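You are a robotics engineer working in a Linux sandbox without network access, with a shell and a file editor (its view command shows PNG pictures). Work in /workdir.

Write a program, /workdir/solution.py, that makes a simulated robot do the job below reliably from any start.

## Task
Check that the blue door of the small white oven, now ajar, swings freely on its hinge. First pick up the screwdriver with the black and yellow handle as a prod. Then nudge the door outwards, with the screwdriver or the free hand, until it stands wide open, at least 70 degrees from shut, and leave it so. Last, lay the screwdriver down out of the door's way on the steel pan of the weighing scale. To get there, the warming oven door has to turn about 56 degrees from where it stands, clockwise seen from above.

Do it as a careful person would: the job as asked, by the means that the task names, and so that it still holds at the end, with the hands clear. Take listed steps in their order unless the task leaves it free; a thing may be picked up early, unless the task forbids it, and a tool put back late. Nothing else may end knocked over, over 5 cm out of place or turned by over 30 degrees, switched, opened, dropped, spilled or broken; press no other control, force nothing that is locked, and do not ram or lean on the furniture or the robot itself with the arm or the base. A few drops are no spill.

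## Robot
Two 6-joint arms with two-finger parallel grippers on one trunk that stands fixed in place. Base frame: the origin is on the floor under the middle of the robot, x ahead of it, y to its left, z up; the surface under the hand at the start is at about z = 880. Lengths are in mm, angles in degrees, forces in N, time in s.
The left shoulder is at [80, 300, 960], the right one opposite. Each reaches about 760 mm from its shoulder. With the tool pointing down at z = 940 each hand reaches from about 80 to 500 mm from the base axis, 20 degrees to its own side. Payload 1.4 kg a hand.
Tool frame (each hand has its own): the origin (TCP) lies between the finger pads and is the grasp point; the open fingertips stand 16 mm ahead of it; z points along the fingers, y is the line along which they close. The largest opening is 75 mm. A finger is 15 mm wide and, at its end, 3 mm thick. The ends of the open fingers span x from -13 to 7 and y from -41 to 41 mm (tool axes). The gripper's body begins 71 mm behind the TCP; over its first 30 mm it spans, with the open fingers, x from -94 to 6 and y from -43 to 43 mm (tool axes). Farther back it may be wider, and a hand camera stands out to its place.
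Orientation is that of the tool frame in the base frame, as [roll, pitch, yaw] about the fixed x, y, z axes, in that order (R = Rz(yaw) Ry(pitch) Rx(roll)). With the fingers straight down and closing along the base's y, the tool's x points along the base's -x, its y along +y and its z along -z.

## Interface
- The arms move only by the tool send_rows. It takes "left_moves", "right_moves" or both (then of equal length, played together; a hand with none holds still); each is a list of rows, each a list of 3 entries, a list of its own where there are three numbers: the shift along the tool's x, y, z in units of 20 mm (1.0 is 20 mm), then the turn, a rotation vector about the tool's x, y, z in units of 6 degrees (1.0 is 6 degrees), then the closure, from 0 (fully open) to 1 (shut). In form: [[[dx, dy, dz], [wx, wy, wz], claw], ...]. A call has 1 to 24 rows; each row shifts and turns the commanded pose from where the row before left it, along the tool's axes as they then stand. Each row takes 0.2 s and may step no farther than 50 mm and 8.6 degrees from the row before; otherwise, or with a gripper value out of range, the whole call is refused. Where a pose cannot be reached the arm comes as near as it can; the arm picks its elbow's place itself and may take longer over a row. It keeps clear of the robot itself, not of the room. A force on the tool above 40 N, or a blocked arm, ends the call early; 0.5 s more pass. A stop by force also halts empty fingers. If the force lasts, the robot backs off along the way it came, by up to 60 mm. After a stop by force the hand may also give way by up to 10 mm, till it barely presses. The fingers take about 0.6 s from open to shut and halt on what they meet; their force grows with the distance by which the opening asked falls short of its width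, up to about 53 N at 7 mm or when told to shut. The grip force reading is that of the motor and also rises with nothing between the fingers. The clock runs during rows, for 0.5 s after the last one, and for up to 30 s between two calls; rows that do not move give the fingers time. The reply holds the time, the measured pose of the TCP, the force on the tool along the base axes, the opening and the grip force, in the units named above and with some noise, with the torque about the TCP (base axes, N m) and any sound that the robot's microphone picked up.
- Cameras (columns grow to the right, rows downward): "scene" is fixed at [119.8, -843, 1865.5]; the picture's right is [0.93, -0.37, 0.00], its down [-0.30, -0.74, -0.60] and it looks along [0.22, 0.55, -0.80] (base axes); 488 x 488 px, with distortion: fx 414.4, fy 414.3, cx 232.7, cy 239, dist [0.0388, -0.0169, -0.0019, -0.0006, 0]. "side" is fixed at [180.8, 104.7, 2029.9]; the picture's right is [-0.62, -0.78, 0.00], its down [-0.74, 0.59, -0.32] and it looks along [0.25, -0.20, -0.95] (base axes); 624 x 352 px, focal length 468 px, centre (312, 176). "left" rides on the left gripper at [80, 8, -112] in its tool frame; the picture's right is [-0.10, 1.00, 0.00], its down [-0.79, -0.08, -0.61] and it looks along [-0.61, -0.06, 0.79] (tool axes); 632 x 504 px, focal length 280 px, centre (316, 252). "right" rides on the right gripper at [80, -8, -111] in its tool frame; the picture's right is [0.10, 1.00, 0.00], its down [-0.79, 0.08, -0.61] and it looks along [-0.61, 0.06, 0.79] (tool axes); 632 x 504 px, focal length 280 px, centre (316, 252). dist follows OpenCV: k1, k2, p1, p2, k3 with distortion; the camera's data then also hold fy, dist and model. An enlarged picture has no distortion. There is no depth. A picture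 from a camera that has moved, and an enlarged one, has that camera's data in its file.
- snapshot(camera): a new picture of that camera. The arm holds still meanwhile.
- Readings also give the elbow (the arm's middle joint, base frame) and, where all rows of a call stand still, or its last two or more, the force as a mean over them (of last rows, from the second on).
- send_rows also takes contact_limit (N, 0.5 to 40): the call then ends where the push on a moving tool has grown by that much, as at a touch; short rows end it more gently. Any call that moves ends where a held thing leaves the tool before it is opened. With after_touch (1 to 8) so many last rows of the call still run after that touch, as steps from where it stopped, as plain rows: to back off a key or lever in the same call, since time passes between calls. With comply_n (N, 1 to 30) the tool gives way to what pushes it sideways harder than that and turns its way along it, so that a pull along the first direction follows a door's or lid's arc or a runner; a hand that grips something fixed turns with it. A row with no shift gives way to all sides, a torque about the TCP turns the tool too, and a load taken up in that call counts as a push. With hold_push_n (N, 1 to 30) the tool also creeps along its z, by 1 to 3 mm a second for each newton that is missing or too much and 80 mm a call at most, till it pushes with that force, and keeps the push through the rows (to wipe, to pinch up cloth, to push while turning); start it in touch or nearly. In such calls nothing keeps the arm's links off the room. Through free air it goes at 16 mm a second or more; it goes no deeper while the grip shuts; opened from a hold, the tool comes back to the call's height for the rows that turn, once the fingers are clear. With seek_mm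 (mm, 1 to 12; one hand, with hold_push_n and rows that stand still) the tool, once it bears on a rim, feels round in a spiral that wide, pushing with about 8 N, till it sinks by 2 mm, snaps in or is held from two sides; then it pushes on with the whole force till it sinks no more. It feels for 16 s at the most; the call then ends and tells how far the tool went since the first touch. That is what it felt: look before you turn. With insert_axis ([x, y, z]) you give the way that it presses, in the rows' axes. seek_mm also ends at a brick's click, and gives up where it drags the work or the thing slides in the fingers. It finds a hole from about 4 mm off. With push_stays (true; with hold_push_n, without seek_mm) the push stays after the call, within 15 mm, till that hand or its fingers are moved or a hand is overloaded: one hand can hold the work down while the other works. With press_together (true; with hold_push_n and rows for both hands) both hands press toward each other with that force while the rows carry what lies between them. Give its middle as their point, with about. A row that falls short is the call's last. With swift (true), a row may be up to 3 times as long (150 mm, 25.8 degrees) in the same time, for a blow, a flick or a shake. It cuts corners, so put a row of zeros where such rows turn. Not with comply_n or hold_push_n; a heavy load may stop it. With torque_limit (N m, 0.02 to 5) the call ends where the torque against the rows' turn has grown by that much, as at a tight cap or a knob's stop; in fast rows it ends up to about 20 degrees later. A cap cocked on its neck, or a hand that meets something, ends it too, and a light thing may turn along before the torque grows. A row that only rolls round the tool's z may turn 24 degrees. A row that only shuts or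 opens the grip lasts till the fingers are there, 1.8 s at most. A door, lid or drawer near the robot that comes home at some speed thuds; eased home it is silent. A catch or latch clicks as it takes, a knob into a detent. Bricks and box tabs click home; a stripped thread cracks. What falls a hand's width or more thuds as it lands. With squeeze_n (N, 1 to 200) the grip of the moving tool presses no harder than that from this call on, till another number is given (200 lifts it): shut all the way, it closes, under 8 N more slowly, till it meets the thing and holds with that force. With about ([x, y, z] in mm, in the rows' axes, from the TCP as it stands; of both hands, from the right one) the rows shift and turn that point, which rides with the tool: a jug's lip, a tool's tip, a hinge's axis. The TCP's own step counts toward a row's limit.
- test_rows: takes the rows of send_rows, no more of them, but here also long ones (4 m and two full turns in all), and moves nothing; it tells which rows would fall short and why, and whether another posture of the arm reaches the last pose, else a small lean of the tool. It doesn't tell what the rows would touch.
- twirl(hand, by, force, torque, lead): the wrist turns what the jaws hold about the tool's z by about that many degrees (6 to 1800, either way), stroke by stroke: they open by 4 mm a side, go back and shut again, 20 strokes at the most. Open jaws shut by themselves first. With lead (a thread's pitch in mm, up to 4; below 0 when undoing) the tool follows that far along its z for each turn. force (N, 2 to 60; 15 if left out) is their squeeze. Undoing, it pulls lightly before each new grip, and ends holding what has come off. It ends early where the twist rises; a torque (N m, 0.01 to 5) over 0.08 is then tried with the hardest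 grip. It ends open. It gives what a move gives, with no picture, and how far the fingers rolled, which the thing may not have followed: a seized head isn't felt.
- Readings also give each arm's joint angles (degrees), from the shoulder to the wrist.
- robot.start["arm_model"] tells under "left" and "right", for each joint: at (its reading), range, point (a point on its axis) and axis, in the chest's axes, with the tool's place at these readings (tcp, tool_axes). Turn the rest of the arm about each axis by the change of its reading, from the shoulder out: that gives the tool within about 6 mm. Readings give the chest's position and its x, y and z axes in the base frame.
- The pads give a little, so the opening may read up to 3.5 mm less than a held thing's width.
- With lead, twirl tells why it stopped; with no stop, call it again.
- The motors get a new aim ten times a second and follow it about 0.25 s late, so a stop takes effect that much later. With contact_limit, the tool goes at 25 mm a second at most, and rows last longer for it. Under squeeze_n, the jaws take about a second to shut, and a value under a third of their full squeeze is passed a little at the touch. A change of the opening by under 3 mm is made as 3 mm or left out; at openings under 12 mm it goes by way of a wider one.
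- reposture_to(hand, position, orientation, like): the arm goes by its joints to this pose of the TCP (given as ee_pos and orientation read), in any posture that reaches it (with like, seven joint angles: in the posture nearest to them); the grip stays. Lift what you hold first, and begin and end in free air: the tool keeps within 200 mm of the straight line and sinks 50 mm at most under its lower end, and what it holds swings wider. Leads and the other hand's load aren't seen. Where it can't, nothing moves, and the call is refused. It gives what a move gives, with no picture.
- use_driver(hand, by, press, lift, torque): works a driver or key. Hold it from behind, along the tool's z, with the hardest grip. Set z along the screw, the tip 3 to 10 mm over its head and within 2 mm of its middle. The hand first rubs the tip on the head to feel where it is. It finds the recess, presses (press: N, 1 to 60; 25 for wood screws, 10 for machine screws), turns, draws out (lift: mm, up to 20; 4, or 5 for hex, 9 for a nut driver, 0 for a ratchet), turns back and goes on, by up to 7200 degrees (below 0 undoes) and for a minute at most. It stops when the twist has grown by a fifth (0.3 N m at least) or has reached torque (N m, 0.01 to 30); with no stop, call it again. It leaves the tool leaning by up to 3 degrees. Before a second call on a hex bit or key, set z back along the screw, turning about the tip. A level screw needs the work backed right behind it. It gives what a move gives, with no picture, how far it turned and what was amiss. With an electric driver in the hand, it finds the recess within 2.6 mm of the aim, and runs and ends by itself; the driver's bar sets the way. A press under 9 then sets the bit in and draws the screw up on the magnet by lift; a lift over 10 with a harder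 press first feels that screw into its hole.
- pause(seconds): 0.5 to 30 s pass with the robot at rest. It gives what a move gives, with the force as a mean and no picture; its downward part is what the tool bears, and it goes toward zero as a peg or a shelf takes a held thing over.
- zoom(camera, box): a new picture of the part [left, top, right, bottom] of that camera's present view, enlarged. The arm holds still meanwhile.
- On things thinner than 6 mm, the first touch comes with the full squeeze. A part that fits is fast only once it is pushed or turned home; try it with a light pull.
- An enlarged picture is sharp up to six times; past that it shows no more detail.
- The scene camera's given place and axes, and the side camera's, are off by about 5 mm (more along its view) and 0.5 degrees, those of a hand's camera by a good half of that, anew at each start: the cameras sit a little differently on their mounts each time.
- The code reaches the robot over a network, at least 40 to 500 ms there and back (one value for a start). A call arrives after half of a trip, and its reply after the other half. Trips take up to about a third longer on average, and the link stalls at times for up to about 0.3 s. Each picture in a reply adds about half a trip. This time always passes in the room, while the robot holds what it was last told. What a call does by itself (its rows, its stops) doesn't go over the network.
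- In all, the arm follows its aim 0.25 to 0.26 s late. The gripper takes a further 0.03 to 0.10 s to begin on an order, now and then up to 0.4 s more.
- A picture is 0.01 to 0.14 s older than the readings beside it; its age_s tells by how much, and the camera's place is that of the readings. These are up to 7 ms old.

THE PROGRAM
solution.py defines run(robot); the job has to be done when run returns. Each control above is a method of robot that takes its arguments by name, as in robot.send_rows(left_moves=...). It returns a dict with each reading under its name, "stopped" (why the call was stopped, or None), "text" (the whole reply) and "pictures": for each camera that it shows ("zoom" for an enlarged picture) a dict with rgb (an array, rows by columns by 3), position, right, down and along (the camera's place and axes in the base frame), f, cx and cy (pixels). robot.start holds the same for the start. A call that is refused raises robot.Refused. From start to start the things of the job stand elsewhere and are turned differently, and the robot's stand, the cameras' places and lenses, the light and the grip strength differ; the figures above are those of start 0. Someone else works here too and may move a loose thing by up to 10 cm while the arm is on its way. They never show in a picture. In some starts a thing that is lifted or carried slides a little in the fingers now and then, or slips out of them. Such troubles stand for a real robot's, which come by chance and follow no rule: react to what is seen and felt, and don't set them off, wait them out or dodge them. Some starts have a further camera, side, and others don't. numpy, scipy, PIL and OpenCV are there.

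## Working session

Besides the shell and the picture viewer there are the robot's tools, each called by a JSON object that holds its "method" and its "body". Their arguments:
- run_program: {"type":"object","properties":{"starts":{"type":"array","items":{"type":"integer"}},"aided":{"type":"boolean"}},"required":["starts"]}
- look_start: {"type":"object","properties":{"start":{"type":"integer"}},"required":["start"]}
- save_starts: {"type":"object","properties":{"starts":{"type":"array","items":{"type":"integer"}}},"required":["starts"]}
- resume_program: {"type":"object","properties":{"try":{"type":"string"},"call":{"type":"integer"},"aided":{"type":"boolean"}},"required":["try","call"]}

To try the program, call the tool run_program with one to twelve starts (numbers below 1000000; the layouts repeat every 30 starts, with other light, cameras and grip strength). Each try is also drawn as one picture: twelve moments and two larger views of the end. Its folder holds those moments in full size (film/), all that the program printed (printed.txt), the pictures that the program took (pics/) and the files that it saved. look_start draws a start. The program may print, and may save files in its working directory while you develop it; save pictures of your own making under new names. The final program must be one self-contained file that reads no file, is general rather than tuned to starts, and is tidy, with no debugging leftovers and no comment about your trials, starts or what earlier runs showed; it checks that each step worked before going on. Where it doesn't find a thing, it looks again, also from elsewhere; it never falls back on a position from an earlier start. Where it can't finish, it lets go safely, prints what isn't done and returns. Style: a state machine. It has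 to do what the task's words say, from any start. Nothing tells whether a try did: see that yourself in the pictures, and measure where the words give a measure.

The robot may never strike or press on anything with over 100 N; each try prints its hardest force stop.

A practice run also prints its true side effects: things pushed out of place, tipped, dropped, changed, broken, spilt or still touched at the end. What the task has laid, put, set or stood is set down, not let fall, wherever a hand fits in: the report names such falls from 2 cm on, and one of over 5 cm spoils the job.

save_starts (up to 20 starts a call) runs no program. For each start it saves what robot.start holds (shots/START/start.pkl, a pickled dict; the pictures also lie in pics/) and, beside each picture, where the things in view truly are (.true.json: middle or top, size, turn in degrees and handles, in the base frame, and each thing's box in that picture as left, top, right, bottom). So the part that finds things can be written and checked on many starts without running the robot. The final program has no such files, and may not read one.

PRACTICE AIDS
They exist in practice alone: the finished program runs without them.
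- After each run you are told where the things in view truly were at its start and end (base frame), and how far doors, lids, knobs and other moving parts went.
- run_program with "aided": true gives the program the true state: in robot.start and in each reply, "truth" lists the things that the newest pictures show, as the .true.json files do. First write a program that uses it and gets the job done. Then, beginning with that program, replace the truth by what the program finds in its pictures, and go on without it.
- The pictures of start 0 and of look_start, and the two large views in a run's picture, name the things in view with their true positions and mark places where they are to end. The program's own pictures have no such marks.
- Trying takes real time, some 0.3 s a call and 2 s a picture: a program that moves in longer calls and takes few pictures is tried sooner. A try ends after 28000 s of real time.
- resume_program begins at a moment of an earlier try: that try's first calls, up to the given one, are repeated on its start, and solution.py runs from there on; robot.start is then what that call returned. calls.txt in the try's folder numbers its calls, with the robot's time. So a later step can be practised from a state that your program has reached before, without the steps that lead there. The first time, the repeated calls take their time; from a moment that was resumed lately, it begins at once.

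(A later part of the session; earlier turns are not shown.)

View /workdir/runs/029_start1005/film.png

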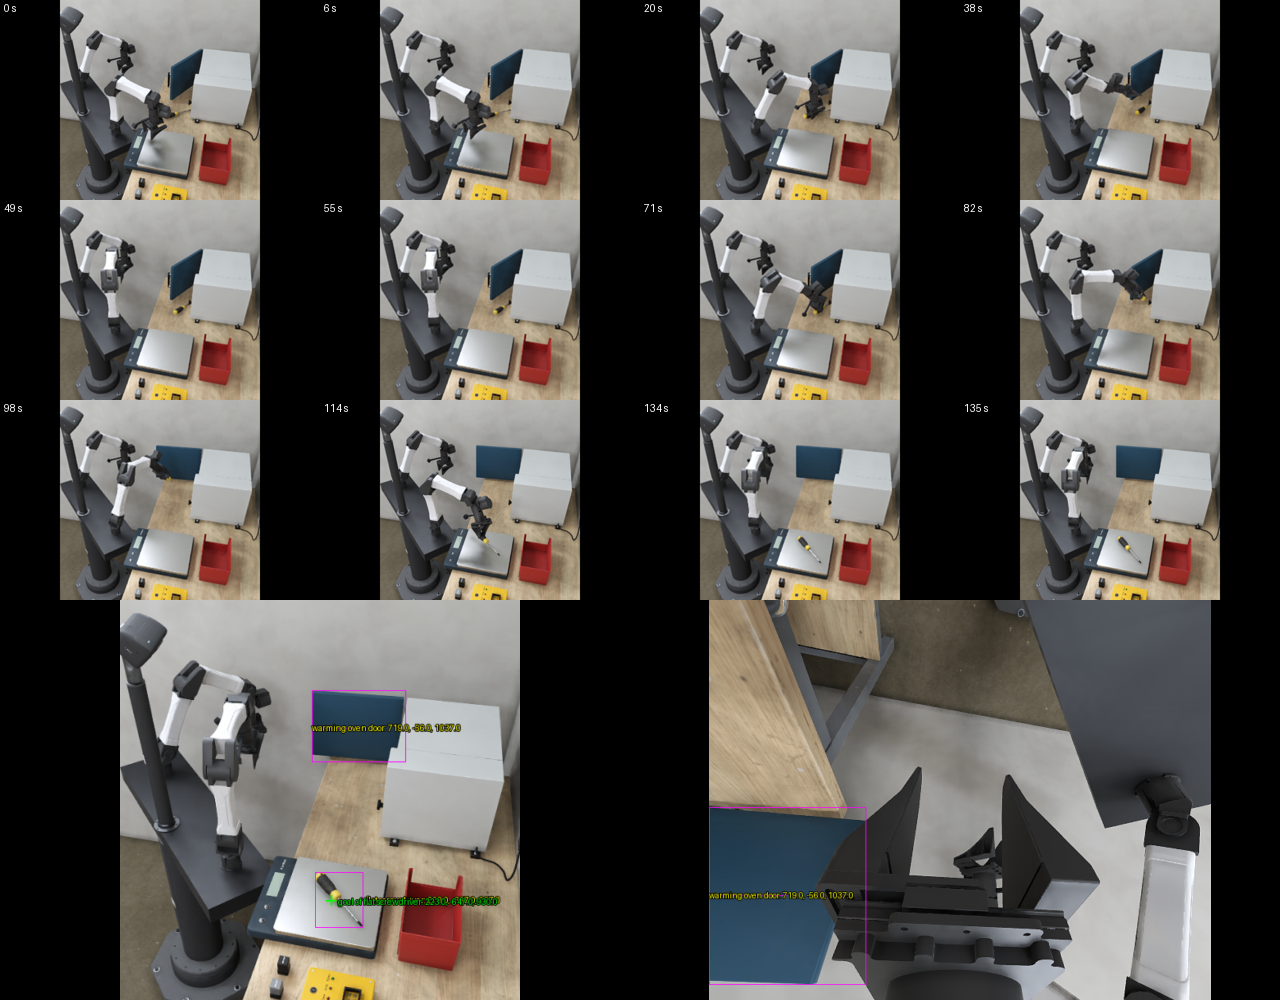

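View /workdir/runs/029_start1004/film.png

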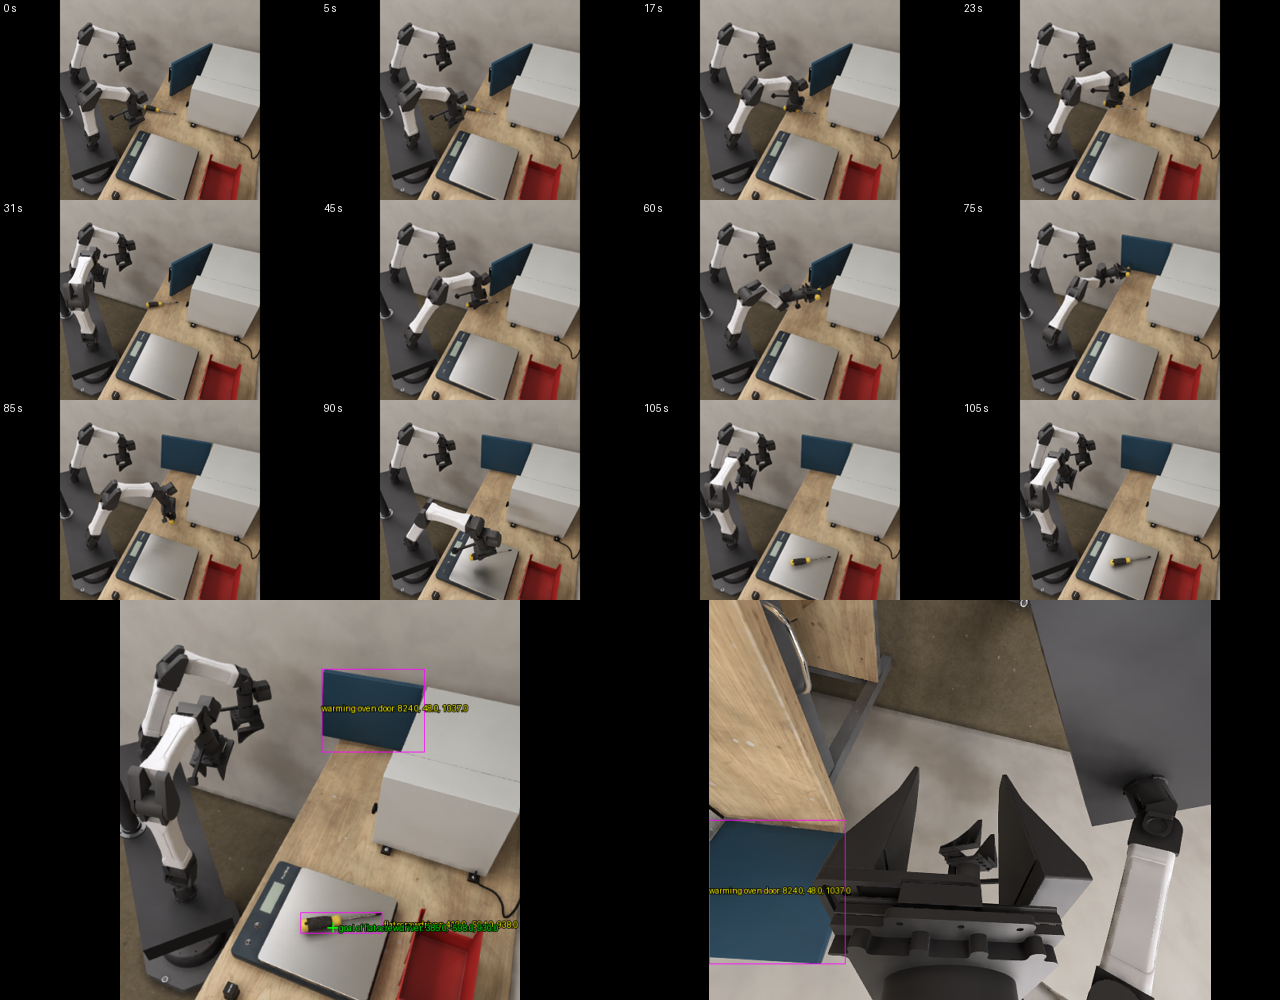

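```bash
cd /workdir; cat runs/029_start1005/calls.txt | cut -c1-200; ls runs/029_start1005 runs/029_start1005/film
```

```text
1 0.4 s snapshot
2 1.1 s snapshot
3 5.9 s send_rows
4 6.6 s test_rows
5 9.5 s send_rows
6 10.0 s snapshot
7 12.6 s send_rows
8 13.9 s send_rows
9 14.4 s snapshot
10 19.6 s send_rows
11 21.2 s send_rows
12 23.5 s send_rows
13 25.0 s send_rows
14 25.5 s snapshot
15 27.2 s test_rows
16 31.0 s send_rows
17 34.8 s send_rows
18 35.2 s snapshot
19 38.3 s send_rows
20 39.7 s send_rows
21 40.2 s snapshot
22 40.9 s snapshot
23 43.3 s send_rows
24 44.3 s test_rows
25 48.9 s send_rows
26 49.4 s snapshot
27 50.0 s snapshot
28 54.0 s send_rows
29 54.7 s test_rows
30 58.8 s send_rows
31 59.2 s snapshot
32 61.8 s send_rows
33 63.0 s send_rows
34 63.4 s snapshot
35 65.2 s send_rows
36 65.7 s snapshot
37 70.9 s send_rows
38 72.5 s send_rows
39 74.7 s send_rows
40 76.2 s send_rows
41 76.7 s snapshot
42 78.0 s test_rows
43 82.5 s send_rows
44 82.9 s snapshot
45 90.3 s send_rows
46 97.9 s send_rows
47 99.8 s send_rows
48 100.2 s snapshot
49 100.9 s snapshot
50 102.0 s snapshot
51 103.6 s test_rows
52 108.8 s send_rows
53 114.0 s send_rows
54 114.4 s snapshot
55 115.1 s snapshot
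56 116.3 s snapshot
57 118.2 s send_rows
58 122.8 s send_rows
59 124.8 s send_rows
60 126.3 s send_rows
61 127.5 s send_rows
62 128.2 s test_rows
63 133.5 s send_rows
64 134.0 s snapshot
65 134.7 s snapshot
runs/029_start1005:
calls.txt
film
film.png
pics
printed.txt
solution.py

runs/029_start1005/film:
00_0s.png
01_6s.png
02_20s.png
03_38s.png
04_49s.png
05_55s.png
06_71s.png
07_82s.png
08_98s.png
09_114s.png
10_134s.png
11_135s.png
```

{"method": "run_program", "body": {"starts": [1012,1013,1014,1015,1016,1017,1018,1019,1020]}}

```text
start 1012: the program ran to its end; ended at 186 s after 89 calls; force stops 0; side effects: none; picture: runs/030_start1012/film.png
truly, at the start (base frame, mm): flat screwdriver middle [581.0, -392.0, 895.0], turned 33.0 degrees; warming oven door middle [718.0, -176.0, 1037.0], turned to 30.0 degrees (shut 0.0, open 100.0); parts scale pan top [362.0, -678.0, 930.0], turned 135.0 degrees; scale power key middle [192.0, -593.0, 914.0], slid to -0.0 (shut 0.0, open 2.0); scale tare key middle [157.0, -628.0, 914.0], slid to -0.0 (shut 0.0, open 2.0); parts scale middle [337.0, -653.0, 905.0], turned 135.0 degrees; skirted relay middle [35.0, -714.0, 903.0], turned 135.0 degrees; skirted relay middle [-14.0, -764.0, 903.0], turned 135.0 degrees; relay tester middle [95.0, -873.0, 911.0], turned 135.0 degrees; skirted relay middle [-64.0, -813.0, 903.0], turned 135.0 degrees; warming oven dial middle [587.0, -396.0, 985.0], turned to 0.0 degrees (shut 0.0, open 135.0)
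truly, at the end (base frame, mm): flat screwdriver middle [353.0, -647.0, 945.0], turned 78.0 degrees; warming oven door middle [754.0, -21.0, 1037.0], turned to 85.9 degrees (shut 0.0, open 100.0); parts scale pan top [362.0, -678.0, 930.0], turned 135.0 degrees
truly, parts that move: warming oven door turns from 0 (shut) to 100 (open) degrees: 30 at the start, 30 to 85.9 on the way, 85.9 at the end; scale power key slides from 0 (shut) to 2 (open) mm: -0 at the start, -0 to -0 on the way, -0 at the end; scale tare key slides from 0 (shut) to 2 (open) mm: -0 at the start, -0 to -0 on the way, -0 at the end; warming oven dial turns from 0 (shut) to 135 (open) degrees: 0 at the start, 0 to 0 on the way, 0 at the end; left checking bench drawer slides from 0 (shut) to 465 (open) mm: 0 at the start, 0 to 0 on the way, 0 at the end; relay test key slides from 0 (shut) to 2 (open) mm: -0 at the start, -0 to -0 on the way, -0 at the end
State: survey
State: assess
State: choose
State: reach
State: aim
State: choose
State: reach
State: aim
State: grasp
Setback: stopped in row 1 (right hand): the held thing left the tool; the commanded pose is now the measured one
State: recover
State: withdraw
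State: survey
State: assess
State: choose
State: reach
State: aim
State: grasp
State: check_grip
State: relay
State: withdraw
State: survey
State: assess
State: choose
State: reach
State: aim
State: grasp
State: check_grip
State: line_up
State: push
State: check_door
State: check_grip
State: lay
State: withdraw
State: survey
State: assess
State: report
Done: the door stands 85 degrees from shut
Done: the screwdriver lies on the pan

start 1013: the program ran to its end; ended at 76 s after 44 calls; force stops 0; side effects: none; picture: runs/030_start1013/film.png
truly, at the start (base frame, mm): flat screwdriver middle [480.0, -306.0, 895.0], turned -35.0 degrees; warming oven door middle [718.0, -176.0, 1037.0], turned to 30.0 degrees (shut 0.0, open 100.0); parts scale pan top [362.0, -677.0, 930.0], turned 135.0 degrees; scale power key middle [192.0, -593.0, 914.0], slid to -0.0 (shut 0.0, open 2.0); scale tare key middle [157.0, -628.0, 914.0], slid to -0.0 (shut 0.0, open 2.0); parts scale middle [337.0, -653.0, 905.0], turned 135.0 degrees; skirted relay middle [35.0, -714.0, 903.0], turned 135.0 degrees; skirted relay middle [-14.0, -764.0, 903.0], turned 135.0 degrees; relay test key middle [53.0, -831.0, 930.0], slid to -0.0 (shut 0.0, open 2.0); relay tester middle [95.0, -873.0, 911.0], turned 135.0 degrees; skirted relay middle [-64.0, -813.0, 903.0], turned 135.0 degrees; middle checking bench drawer middle [83.0, -861.0, 757.0], slid to 0.0 (shut 0.0, open 465.0); warming oven dial middle [587.0, -396.0, 985.0], turned to 0.0 degrees (shut 0.0, open 135.0)
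truly, at the end (base frame, mm): flat screwdriver middle [371.0, -661.0, 945.0], turned 22.0 degrees; warming oven door middle [757.0, -18.0, 1037.0], turned to 87.2 degrees (shut 0.0, open 100.0); parts scale pan top [362.0, -677.0, 930.0], turned 135.0 degrees
truly, parts that move: warming oven door turns from 0 (shut) to 100 (open) degrees: 30 at the start, 30 to 87.2 on the way, 87.2 at the end; scale power key slides from 0 (shut) to 2 (open) mm: -0 at the start, -0 to -0 on the way, -0 at the end; scale tare key slides from 0 (shut) to 2 (open) mm: -0 at the start, -0 to -0 on the way, -0 at the end; relay test key slides from 0 (shut) to 2 (open) mm: -0 at the start, -0 to -0 on the way, -0 at the end; middle checking bench drawer slides from 0 (shut) to 465 (open) mm: 0 at the start, 0 to 0 on the way, 0 at the end; warming oven dial turns from 0 (shut) to 135 (open) degrees: 0 at the start, 0 to 0 on the way, 0 at the end; left checking bench drawer slides from 0 (shut) to 465 (open) mm: 0 at the start, 0 to 0 on the way, 0 at the end
State: survey
State: assess
State: choose
State: reach
State: aim
State: choose
State: reach
State: aim
State: grasp
State: check_grip
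State: line_up
State: push
State: check_door
State: check_grip
State: lay
State: withdraw
State: survey
State: assess
State: report
Done: the door stands 87 degrees from shut
Done: the screwdriver lies on the pan

start 1014: the program ran to its end; ended at 124 s after 58 calls; force stops 0; side effects: none; picture: runs/030_start1014/film.png
truly, at the start (base frame, mm): flat screwdriver middle [405.0, -453.0, 895.0], turned 166.0 degrees; warming oven door middle [683.0, -212.0, 1037.0], turned to 30.0 degrees (shut 0.0, open 100.0); parts scale pan top [264.0, -689.0, 930.0], turned 135.0 degrees; scale power key middle [95.0, -604.0, 914.0], slid to -0.0 (shut 0.0, open 2.0); scale tare key middle [59.0, -639.0, 914.0], slid to -0.0 (shut 0.0, open 2.0); parts scale middle [240.0, -664.0, 905.0], turned 135.0 degrees; skirted relay middle [0.0, -750.0, 903.0], turned 135.0 degrees; skirted relay middle [-49.0, -799.0, 903.0], turned 135.0 degrees; relay tester middle [60.0, -909.0, 911.0], turned 135.0 degrees; skirted relay middle [-99.0, -849.0, 903.0], turned 135.0 degrees; warming oven dial middle [552.0, -432.0, 985.0], turned to 0.0 degrees (shut 0.0, open 135.0); left checking bench drawer middle [523.0, -421.0, 757.0], slid to 0.0 (shut 0.0, open 465.0)
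truly, at the end (base frame, mm): flat screwdriver middle [251.0, -661.0, 945.0], turned 75.0 degrees; warming oven door middle [718.0, -58.0, 1037.0], turned to 85.2 degrees (shut 0.0, open 100.0); parts scale pan top [264.0, -689.0, 930.0], turned 135.0 degrees
truly, parts that move: warming oven door turns from 0 (shut) to 100 (open) degrees: 30 at the start, 30 to 85.2 on the way, 85.2 at the end; scale power key slides from 0 (shut) to 2 (open) mm: -0 at the start, -0 to -0 on the way, -0 at the end; scale tare key slides from 0 (shut) to 2 (open) mm: -0 at the start, -0 to -0 on the way, -0 at the end; warming oven dial turns from 0 (shut) to 135 (open) degrees: 0 at the start, 0 to 0 on the way, 0 at the end; left checking bench drawer slides from 0 (shut) to 465 (open) mm: 0 at the start, 0 to 0 on the way, 0 at the end; relay test key slides from 0 (shut) to 2 (open) mm: -0 at the start, -0 to -0 on the way, -0 at the end
State: survey
State: assess
State: choose
State: reach
State: aim
State: grasp
State: check_grip
State: relay
Setback: stopped in row 11 (right hand): the held thing left the tool; the commanded pose is now the measured one
State: recover
State: withdraw
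State: survey
State: assess
State: choose
State: reach
State: aim
State: grasp
State: check_grip
State: line_up
State: push
State: check_door
State: check_grip
State: lay
State: withdraw
State: survey
State: assess
State: report
Done: the door stands 85 degrees from shut
Done: the screwdriver lies on the pan

start 1015: the program ran to its end; ended at 72 s after 37 calls; force stops 0; side effects: none; picture: runs/030_start1015/film.png
truly, at the start (base frame, mm): flat screwdriver middle [467.0, -364.0, 895.0], turned 70.0 degrees; warming oven door middle [718.0, -176.0, 1037.0], turned to 30.0 degrees (shut 0.0, open 100.0); parts scale pan top [281.0, -634.0, 930.0], turned 135.0 degrees; scale power key middle [111.0, -549.0, 914.0], slid to -0.0 (shut 0.0, open 2.0); parts scale middle [256.0, -610.0, 905.0], turned 135.0 degrees; scale tare key middle [76.0, -585.0, 914.0], slid to -0.0 (shut 0.0, open 2.0); skirted relay middle [35.0, -714.0, 903.0], turned 135.0 degrees; skirted relay middle [-14.0, -764.0, 903.0], turned 135.0 degrees; relay tester middle [95.0, -873.0, 911.0], turned 135.0 degrees; warming oven dial middle [587.0, -396.0, 985.0], turned to 0.0 degrees (shut 0.0, open 135.0); middle checking bench drawer middle [83.0, -861.0, 757.0], slid to 0.0 (shut 0.0, open 465.0); red reject bin middle [461.0, -843.0, 942.0], turned 135.0 degrees
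truly, at the end (base frame, mm): flat screwdriver middle [294.0, -630.0, 945.0], turned -1.0 degrees; warming oven door middle [751.0, -25.0, 1037.0], turned to 84.4 degrees (shut 0.0, open 100.0); parts scale pan top [281.0, -634.0, 930.0], turned 135.0 degrees
truly, parts that move: warming oven door turns from 0 (shut) to 100 (open) degrees: 30 at the start, 30 to 84.4 on the way, 84.4 at the end; scale power key slides from 0 (shut) to 2 (open) mm: -0 at the start, -0 to -0 on the way, -0 at the end; scale tare key slides from 0 (shut) to 2 (open) mm: -0 at the start, -0 to -0 on the way, -0 at the end; warming oven dial turns from 0 (shut) to 135 (open) degrees: 0 at the start, 0 to 0 on the way, 0 at the end; middle checking bench drawer slides from 0 (shut) to 465 (open) mm: 0 at the start, 0 to 0 on the way, 0 at the end; left checking bench drawer slides from 0 (shut) to 465 (open) mm: 0 at the start, 0 to 0 on the way, 0 at the end
State: survey
State: assess
State: choose
State: reach
State: aim
State: grasp
State: check_grip
State: line_up
State: push
State: check_door
State: check_grip
State: lay
State: withdraw
State: survey
State: assess
State: report
Done: the door stands 84 degrees from shut
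Done: the screwdriver lies on the pan

start 1016: the program ran to its end; ended at 89 s after 45 calls; force stops 0; side effects: none; picture: runs/030_start1016/film.png
truly, at the start (base frame, mm): flat screwdriver middle [445.0, -407.0, 895.0], turned -29.0 degrees; warming oven door middle [647.0, -247.0, 1037.0], turned to 30.0 degrees (shut 0.0, open 100.0); parts scale pan top [228.0, -723.0, 930.0], turned 135.0 degrees; scale power key middle [58.0, -638.0, 914.0], slid to -0.0 (shut 0.0, open 2.0); parts scale middle [203.0, -698.0, 905.0], turned 135.0 degrees; scale tare key middle [23.0, -673.0, 914.0], slid to -0.0 (shut 0.0, open 2.0); skirted relay middle [-35.0, -785.0, 903.0], turned 135.0 degrees; warming oven dial middle [516.0, -467.0, 985.0], turned to 0.0 degrees (shut 0.0, open 135.0); skirted relay middle [-85.0, -834.0, 903.0], turned 135.0 degrees; left checking bench drawer middle [488.0, -457.0, 757.0], slid to 0.0 (shut 0.0, open 465.0); relay tester middle [25.0, -944.0, 911.0], turned 135.0 degrees
truly, at the end (base frame, mm): flat screwdriver middle [227.0, -736.0, 941.0], turned -85.0 degrees; warming oven door middle [682.0, -93.0, 1037.0], turned to 85.2 degrees (shut 0.0, open 100.0); parts scale pan top [228.0, -723.0, 930.0], turned 135.0 degrees
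truly, parts that move: warming oven door turns from 0 (shut) to 100 (open) degrees: 30 at the start, 30 to 85.2 on the way, 85.2 at the end; scale power key slides from 0 (shut) to 2 (open) mm: -0 at the start, -0 to -0 on the way, -0 at the end; scale tare key slides from 0 (shut) to 2 (open) mm: -0 at the start, -0 to -0 on the way, -0 at the end; warming oven dial turns from 0 (shut) to 135 (open) degrees: 0 at the start, 0 to 0 on the way, 0 at the end; left checking bench drawer slides from 0 (shut) to 465 (open) mm: 0 at the start, 0 to 0 on the way, 0 at the end; relay test key slides from 0 (shut) to 2 (open) mm: -0 at the start, -0 to -0 on the way, -0 at the end
State: survey
State: assess
State: choose
State: reach
State: aim
State: choose
State: reach
State: aim
State: grasp
State: check_grip
State: line_up
State: push
State: check_door
State: check_grip
State: lay
State: withdraw
State: survey
State: assess
State: report
Done: the door stands 85 degrees from shut
Done: the screwdriver lies on the pan

start 1017: the program ran to its end; ended at 79 s after 39 calls; force stops 0; side effects: none; picture: runs/030_start1017/film.png
truly, at the start (base frame, mm): flat screwdriver middle [571.0, -306.0, 895.0], turned -39.0 degrees; warming oven door middle [753.0, -141.0, 1037.0], turned to 30.0 degrees (shut 0.0, open 100.0); parts scale pan top [402.0, -637.0, 930.0], turned 135.0 degrees; scale power key middle [233.0, -552.0, 914.0], slid to -0.0 (shut 0.0, open 2.0); scale tare key middle [197.0, -588.0, 914.0], slid to -0.0 (shut 0.0, open 2.0); parts scale middle [378.0, -612.0, 905.0], turned 135.0 degrees; skirted relay middle [71.0, -679.0, 903.0], turned 135.0 degrees; skirted relay middle [21.0, -728.0, 903.0], turned 135.0 degrees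; relay test key middle [88.0, -795.0, 930.0], slid to -0.0 (shut 0.0, open 2.0); relay tester middle [131.0, -838.0, 911.0], turned 135.0 degrees; warming oven dial middle [622.0, -361.0, 985.0], turned to 0.0 degrees (shut 0.0, open 135.0)
truly, at the end (base frame, mm): flat screwdriver middle [402.0, -624.0, 945.0], turned -31.0 degrees; warming oven door middle [793.0, 18.0, 1037.0], turned to 87.8 degrees (shut 0.0, open 100.0); parts scale pan top [402.0, -637.0, 930.0], turned 135.0 degrees
truly, parts that move: warming oven door turns from 0 (shut) to 100 (open) degrees: 30 at the start, 30 to 87.8 on the way, 87.8 at the end; scale power key slides from 0 (shut) to 2 (open) mm: -0 at the start, -0 to -0 on the way, -0 at the end; scale tare key slides from 0 (shut) to 2 (open) mm: -0 at the start, -0 to -0 on the way, -0 at the end; relay test key slides from 0 (shut) to 2 (open) mm: -0 at the start, -0 to -0 on the way, -0 at the end; warming oven dial turns from 0 (shut) to 135 (open) degrees: 0 at the start, 0 to 0 on the way, 0 at the end; left checking bench drawer slides from 0 (shut) to 465 (open) mm: 0 at the start, 0 to 0 on the way, 0 at the end
State: survey
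State: assess
State: choose
State: reach
State: aim
State: grasp
State: check_grip
State: line_up
State: push
State: check_door
State: check_grip
State: lay
State: withdraw
State: survey
State: assess
State: report
Done: the door stands 87 degrees from shut
Done: the screwdriver lies on the pan

start 1018: the program ran to its end; ended at 96 s after 41 calls; force stops 0; side effects: none; picture: runs/030_start1018/film.png
truly, at the start (base frame, mm): flat screwdriver middle [553.0, -383.0, 895.0], turned -132.0 degrees; warming oven door middle [789.0, -176.0, 1037.0], turned to 30.0 degrees (shut 0.0, open 100.0); parts scale pan top [349.0, -631.0, 930.0], turned 135.0 degrees; scale power key middle [179.0, -547.0, 914.0], slid to -0.0 (shut 0.0, open 2.0); scale tare key middle [144.0, -582.0, 914.0], slid to -0.0 (shut 0.0, open 2.0); parts scale middle [324.0, -607.0, 905.0], turned 135.0 degrees; skirted relay middle [106.0, -714.0, 903.0], turned 135.0 degrees; skirted relay middle [57.0, -764.0, 903.0], turned 135.0 degrees; relay test key middle [124.0, -831.0, 930.0], slid to -0.0 (shut 0.0, open 2.0); relay tester middle [166.0, -873.0, 911.0], turned 135.0 degrees; middle checking bench drawer middle [154.0, -861.0, 757.0], slid to 0.0 (shut 0.0, open 465.0)
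truly, at the end (base frame, mm): flat screwdriver middle [334.0, -631.0, 945.0], turned 176.0 degrees; warming oven door middle [828.0, -17.0, 1037.0], turned to 87.6 degrees (shut 0.0, open 100.0); parts scale pan top [349.0, -631.0, 930.0], turned 135.0 degrees
truly, parts that move: warming oven door turns from 0 (shut) to 100 (open) degrees: 30 at the start, 30 to 87.6 on the way, 87.6 at the end; scale power key slides from 0 (shut) to 2 (open) mm: -0 at the start, -0 to -0 on the way, -0 at the end; scale tare key slides from 0 (shut) to 2 (open) mm: -0 at the start, -0 to -0 on the way, -0 at the end; relay test key slides from 0 (shut) to 2 (open) mm: -0 at the start, -0 to -0 on the way, -0 at the end; middle checking bench drawer slides from 0 (shut) to 465 (open) mm: 0 at the start, 0 to 0 on the way, 0 at the end; warming oven dial turns from 0 (shut) to 135 (open) degrees: 0 at the start, 0 to 0 on the way, 0 at the end; left checking bench drawer slides from 0 (shut) to 465 (open) mm: 0 at the start, 0 to 0 on the way, 0 at the end
State: survey
State: assess
State: choose
State: reach
State: aim
State: grasp
State: check_grip
State: line_up
State: push
State: check_door
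State: check_grip
State: lay
State: withdraw
State: survey
State: assess
State: report
Done: the door stands 88 degrees from shut
Done: the screwdriver lies on the pan

start 1019: the program ran to its end; ended at 97 s after 44 calls; force stops 0; side effects: none; picture: runs/030_start1019/film.png
truly, at the start (base frame, mm): flat screwdriver middle [463.0, -480.0, 895.0], turned -70.0 degrees; warming oven door middle [718.0, -176.0, 1037.0], turned to 30.0 degrees (shut 0.0, open 100.0); parts scale pan top [370.0, -723.0, 930.0], turned 135.0 degrees; scale power key middle [200.0, -639.0, 914.0], slid to -0.0 (shut 0.0, open 2.0); scale tare key middle [165.0, -674.0, 914.0], slid to -0.0 (shut 0.0, open 2.0); skirted relay middle [35.0, -714.0, 903.0], turned 135.0 degrees; parts scale middle [345.0, -699.0, 905.0], turned 135.0 degrees; skirted relay middle [-14.0, -764.0, 903.0], turned 135.0 degrees; relay test key middle [53.0, -831.0, 930.0], slid to -0.0 (shut 0.0, open 2.0); relay tester middle [95.0, -873.0, 911.0], turned 135.0 degrees; warming oven dial middle [587.0, -396.0, 985.0], turned to 0.0 degrees (shut 0.0, open 135.0)
truly, at the end (base frame, mm): flat screwdriver middle [378.0, -720.0, 945.0], turned 17.0 degrees; warming oven door middle [750.0, -26.0, 1037.0], turned to 83.8 degrees (shut 0.0, open 100.0); parts scale pan top [370.0, -723.0, 930.0], turned 135.0 degrees
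truly, parts that move: warming oven door turns from 0 (shut) to 100 (open) degrees: 30 at the start, 30 to 83.8 on the way, 83.8 at the end; scale power key slides from 0 (shut) to 2 (open) mm: -0 at the start, -0 to -0 on the way, -0 at the end; scale tare key slides from 0 (shut) to 2 (open) mm: -0 at the start, -0 to -0 on the way, -0 at the end; relay test key slides from 0 (shut) to 2 (open) mm: -0 at the start, -0 to -0 on the way, -0 at the end; warming oven dial turns from 0 (shut) to 135 (open) degrees: 0 at the start, 0 to 0 on the way, 0 at the end; left checking bench drawer slides from 0 (shut) to 465 (open) mm: 0 at the start, 0 to 0 on the way, 0 at the end
State: survey
State: assess
State: choose
State: reach
State: aim
State: choose
State: reach
State: aim
State: grasp
State: check_grip
State: line_up
State: push
State: check_door
State: check_grip
State: lay
State: withdraw
State: survey
State: assess
State: report
Done: the door stands 84 degrees from shut
Done: the screwdriver lies on the pan

start 1020: the program ran to its end; ended at 89 s after 40 calls; force stops 0; side effects: none; picture: runs/030_start1020/film.png
truly, at the start (base frame, mm): flat screwdriver middle [469.0, -418.0, 895.0], turned -112.0 degrees; warming oven door middle [718.0, -176.0, 1037.0], turned to 30.0 degrees (shut 0.0, open 100.0); parts scale pan top [262.0, -616.0, 930.0], turned 135.0 degrees; scale power key middle [93.0, -531.0, 914.0], slid to -0.0 (shut 0.0, open 2.0); parts scale middle [238.0, -591.0, 905.0], turned 135.0 degrees; scale tare key middle [57.0, -567.0, 914.0], slid to -0.0 (shut 0.0, open 2.0); skirted relay middle [35.0, -714.0, 903.0], turned 135.0 degrees; skirted relay middle [-14.0, -764.0, 903.0], turned 135.0 degrees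; relay tester middle [95.0, -873.0, 911.0], turned 135.0 degrees; red reject bin middle [443.0, -824.0, 942.0], turned 135.0 degrees; warming oven dial middle [587.0, -396.0, 985.0], turned to 0.0 degrees (shut 0.0, open 135.0); middle checking bench drawer middle [83.0, -861.0, 757.0], slid to 0.0 (shut 0.0, open 465.0); left checking bench drawer middle [558.0, -386.0, 757.0], slid to 0.0 (shut 0.0, open 465.0)
truly, at the end (base frame, mm): flat screwdriver middle [282.0, -592.0, 945.0], turned 15.0 degrees; warming oven door middle [761.0, -14.0, 1037.0], turned to 89.1 degrees (shut 0.0, open 100.0); parts scale pan top [262.0, -616.0, 930.0], turned 135.0 degrees
truly, parts that move: warming oven door turns from 0 (shut) to 100 (open) degrees: 30 at the start, 30 to 89.1 on the way, 89.1 at the end; scale power key slides from 0 (shut) to 2 (open) mm: -0 at the start, -0 to -0 on the way, -0 at the end; scale tare key slides from 0 (shut) to 2 (open) mm: -0 at the start, -0 to -0 on the way, -0 at the end; warming oven dial turns from 0 (shut) to 135 (open) degrees: 0 at the start, 0 to 0 on the way, 0 at the end; middle checking bench drawer slides from 0 (shut) to 465 (open) mm: 0 at the start, 0 to 0 on the way, 0 at the end; left checking bench drawer slides from 0 (shut) to 465 (open) mm: 0 at the start, 0 to 0 on the way, 0 at the end; relay test key slides from 0 (shut) to 2 (open) mm: -0 at the start, -0 to -0 on the way, -0 at the end
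State: survey
State: assess
State: choose
State: reach
State: aim
State: grasp
State: check_grip
State: line_up
State: push
State: check_door
State: check_grip
State: lay
State: withdraw
State: survey
State: assess
State: report
Done: the door stands 89 degrees from shut
Done: the screwdriver lies on the pan
```

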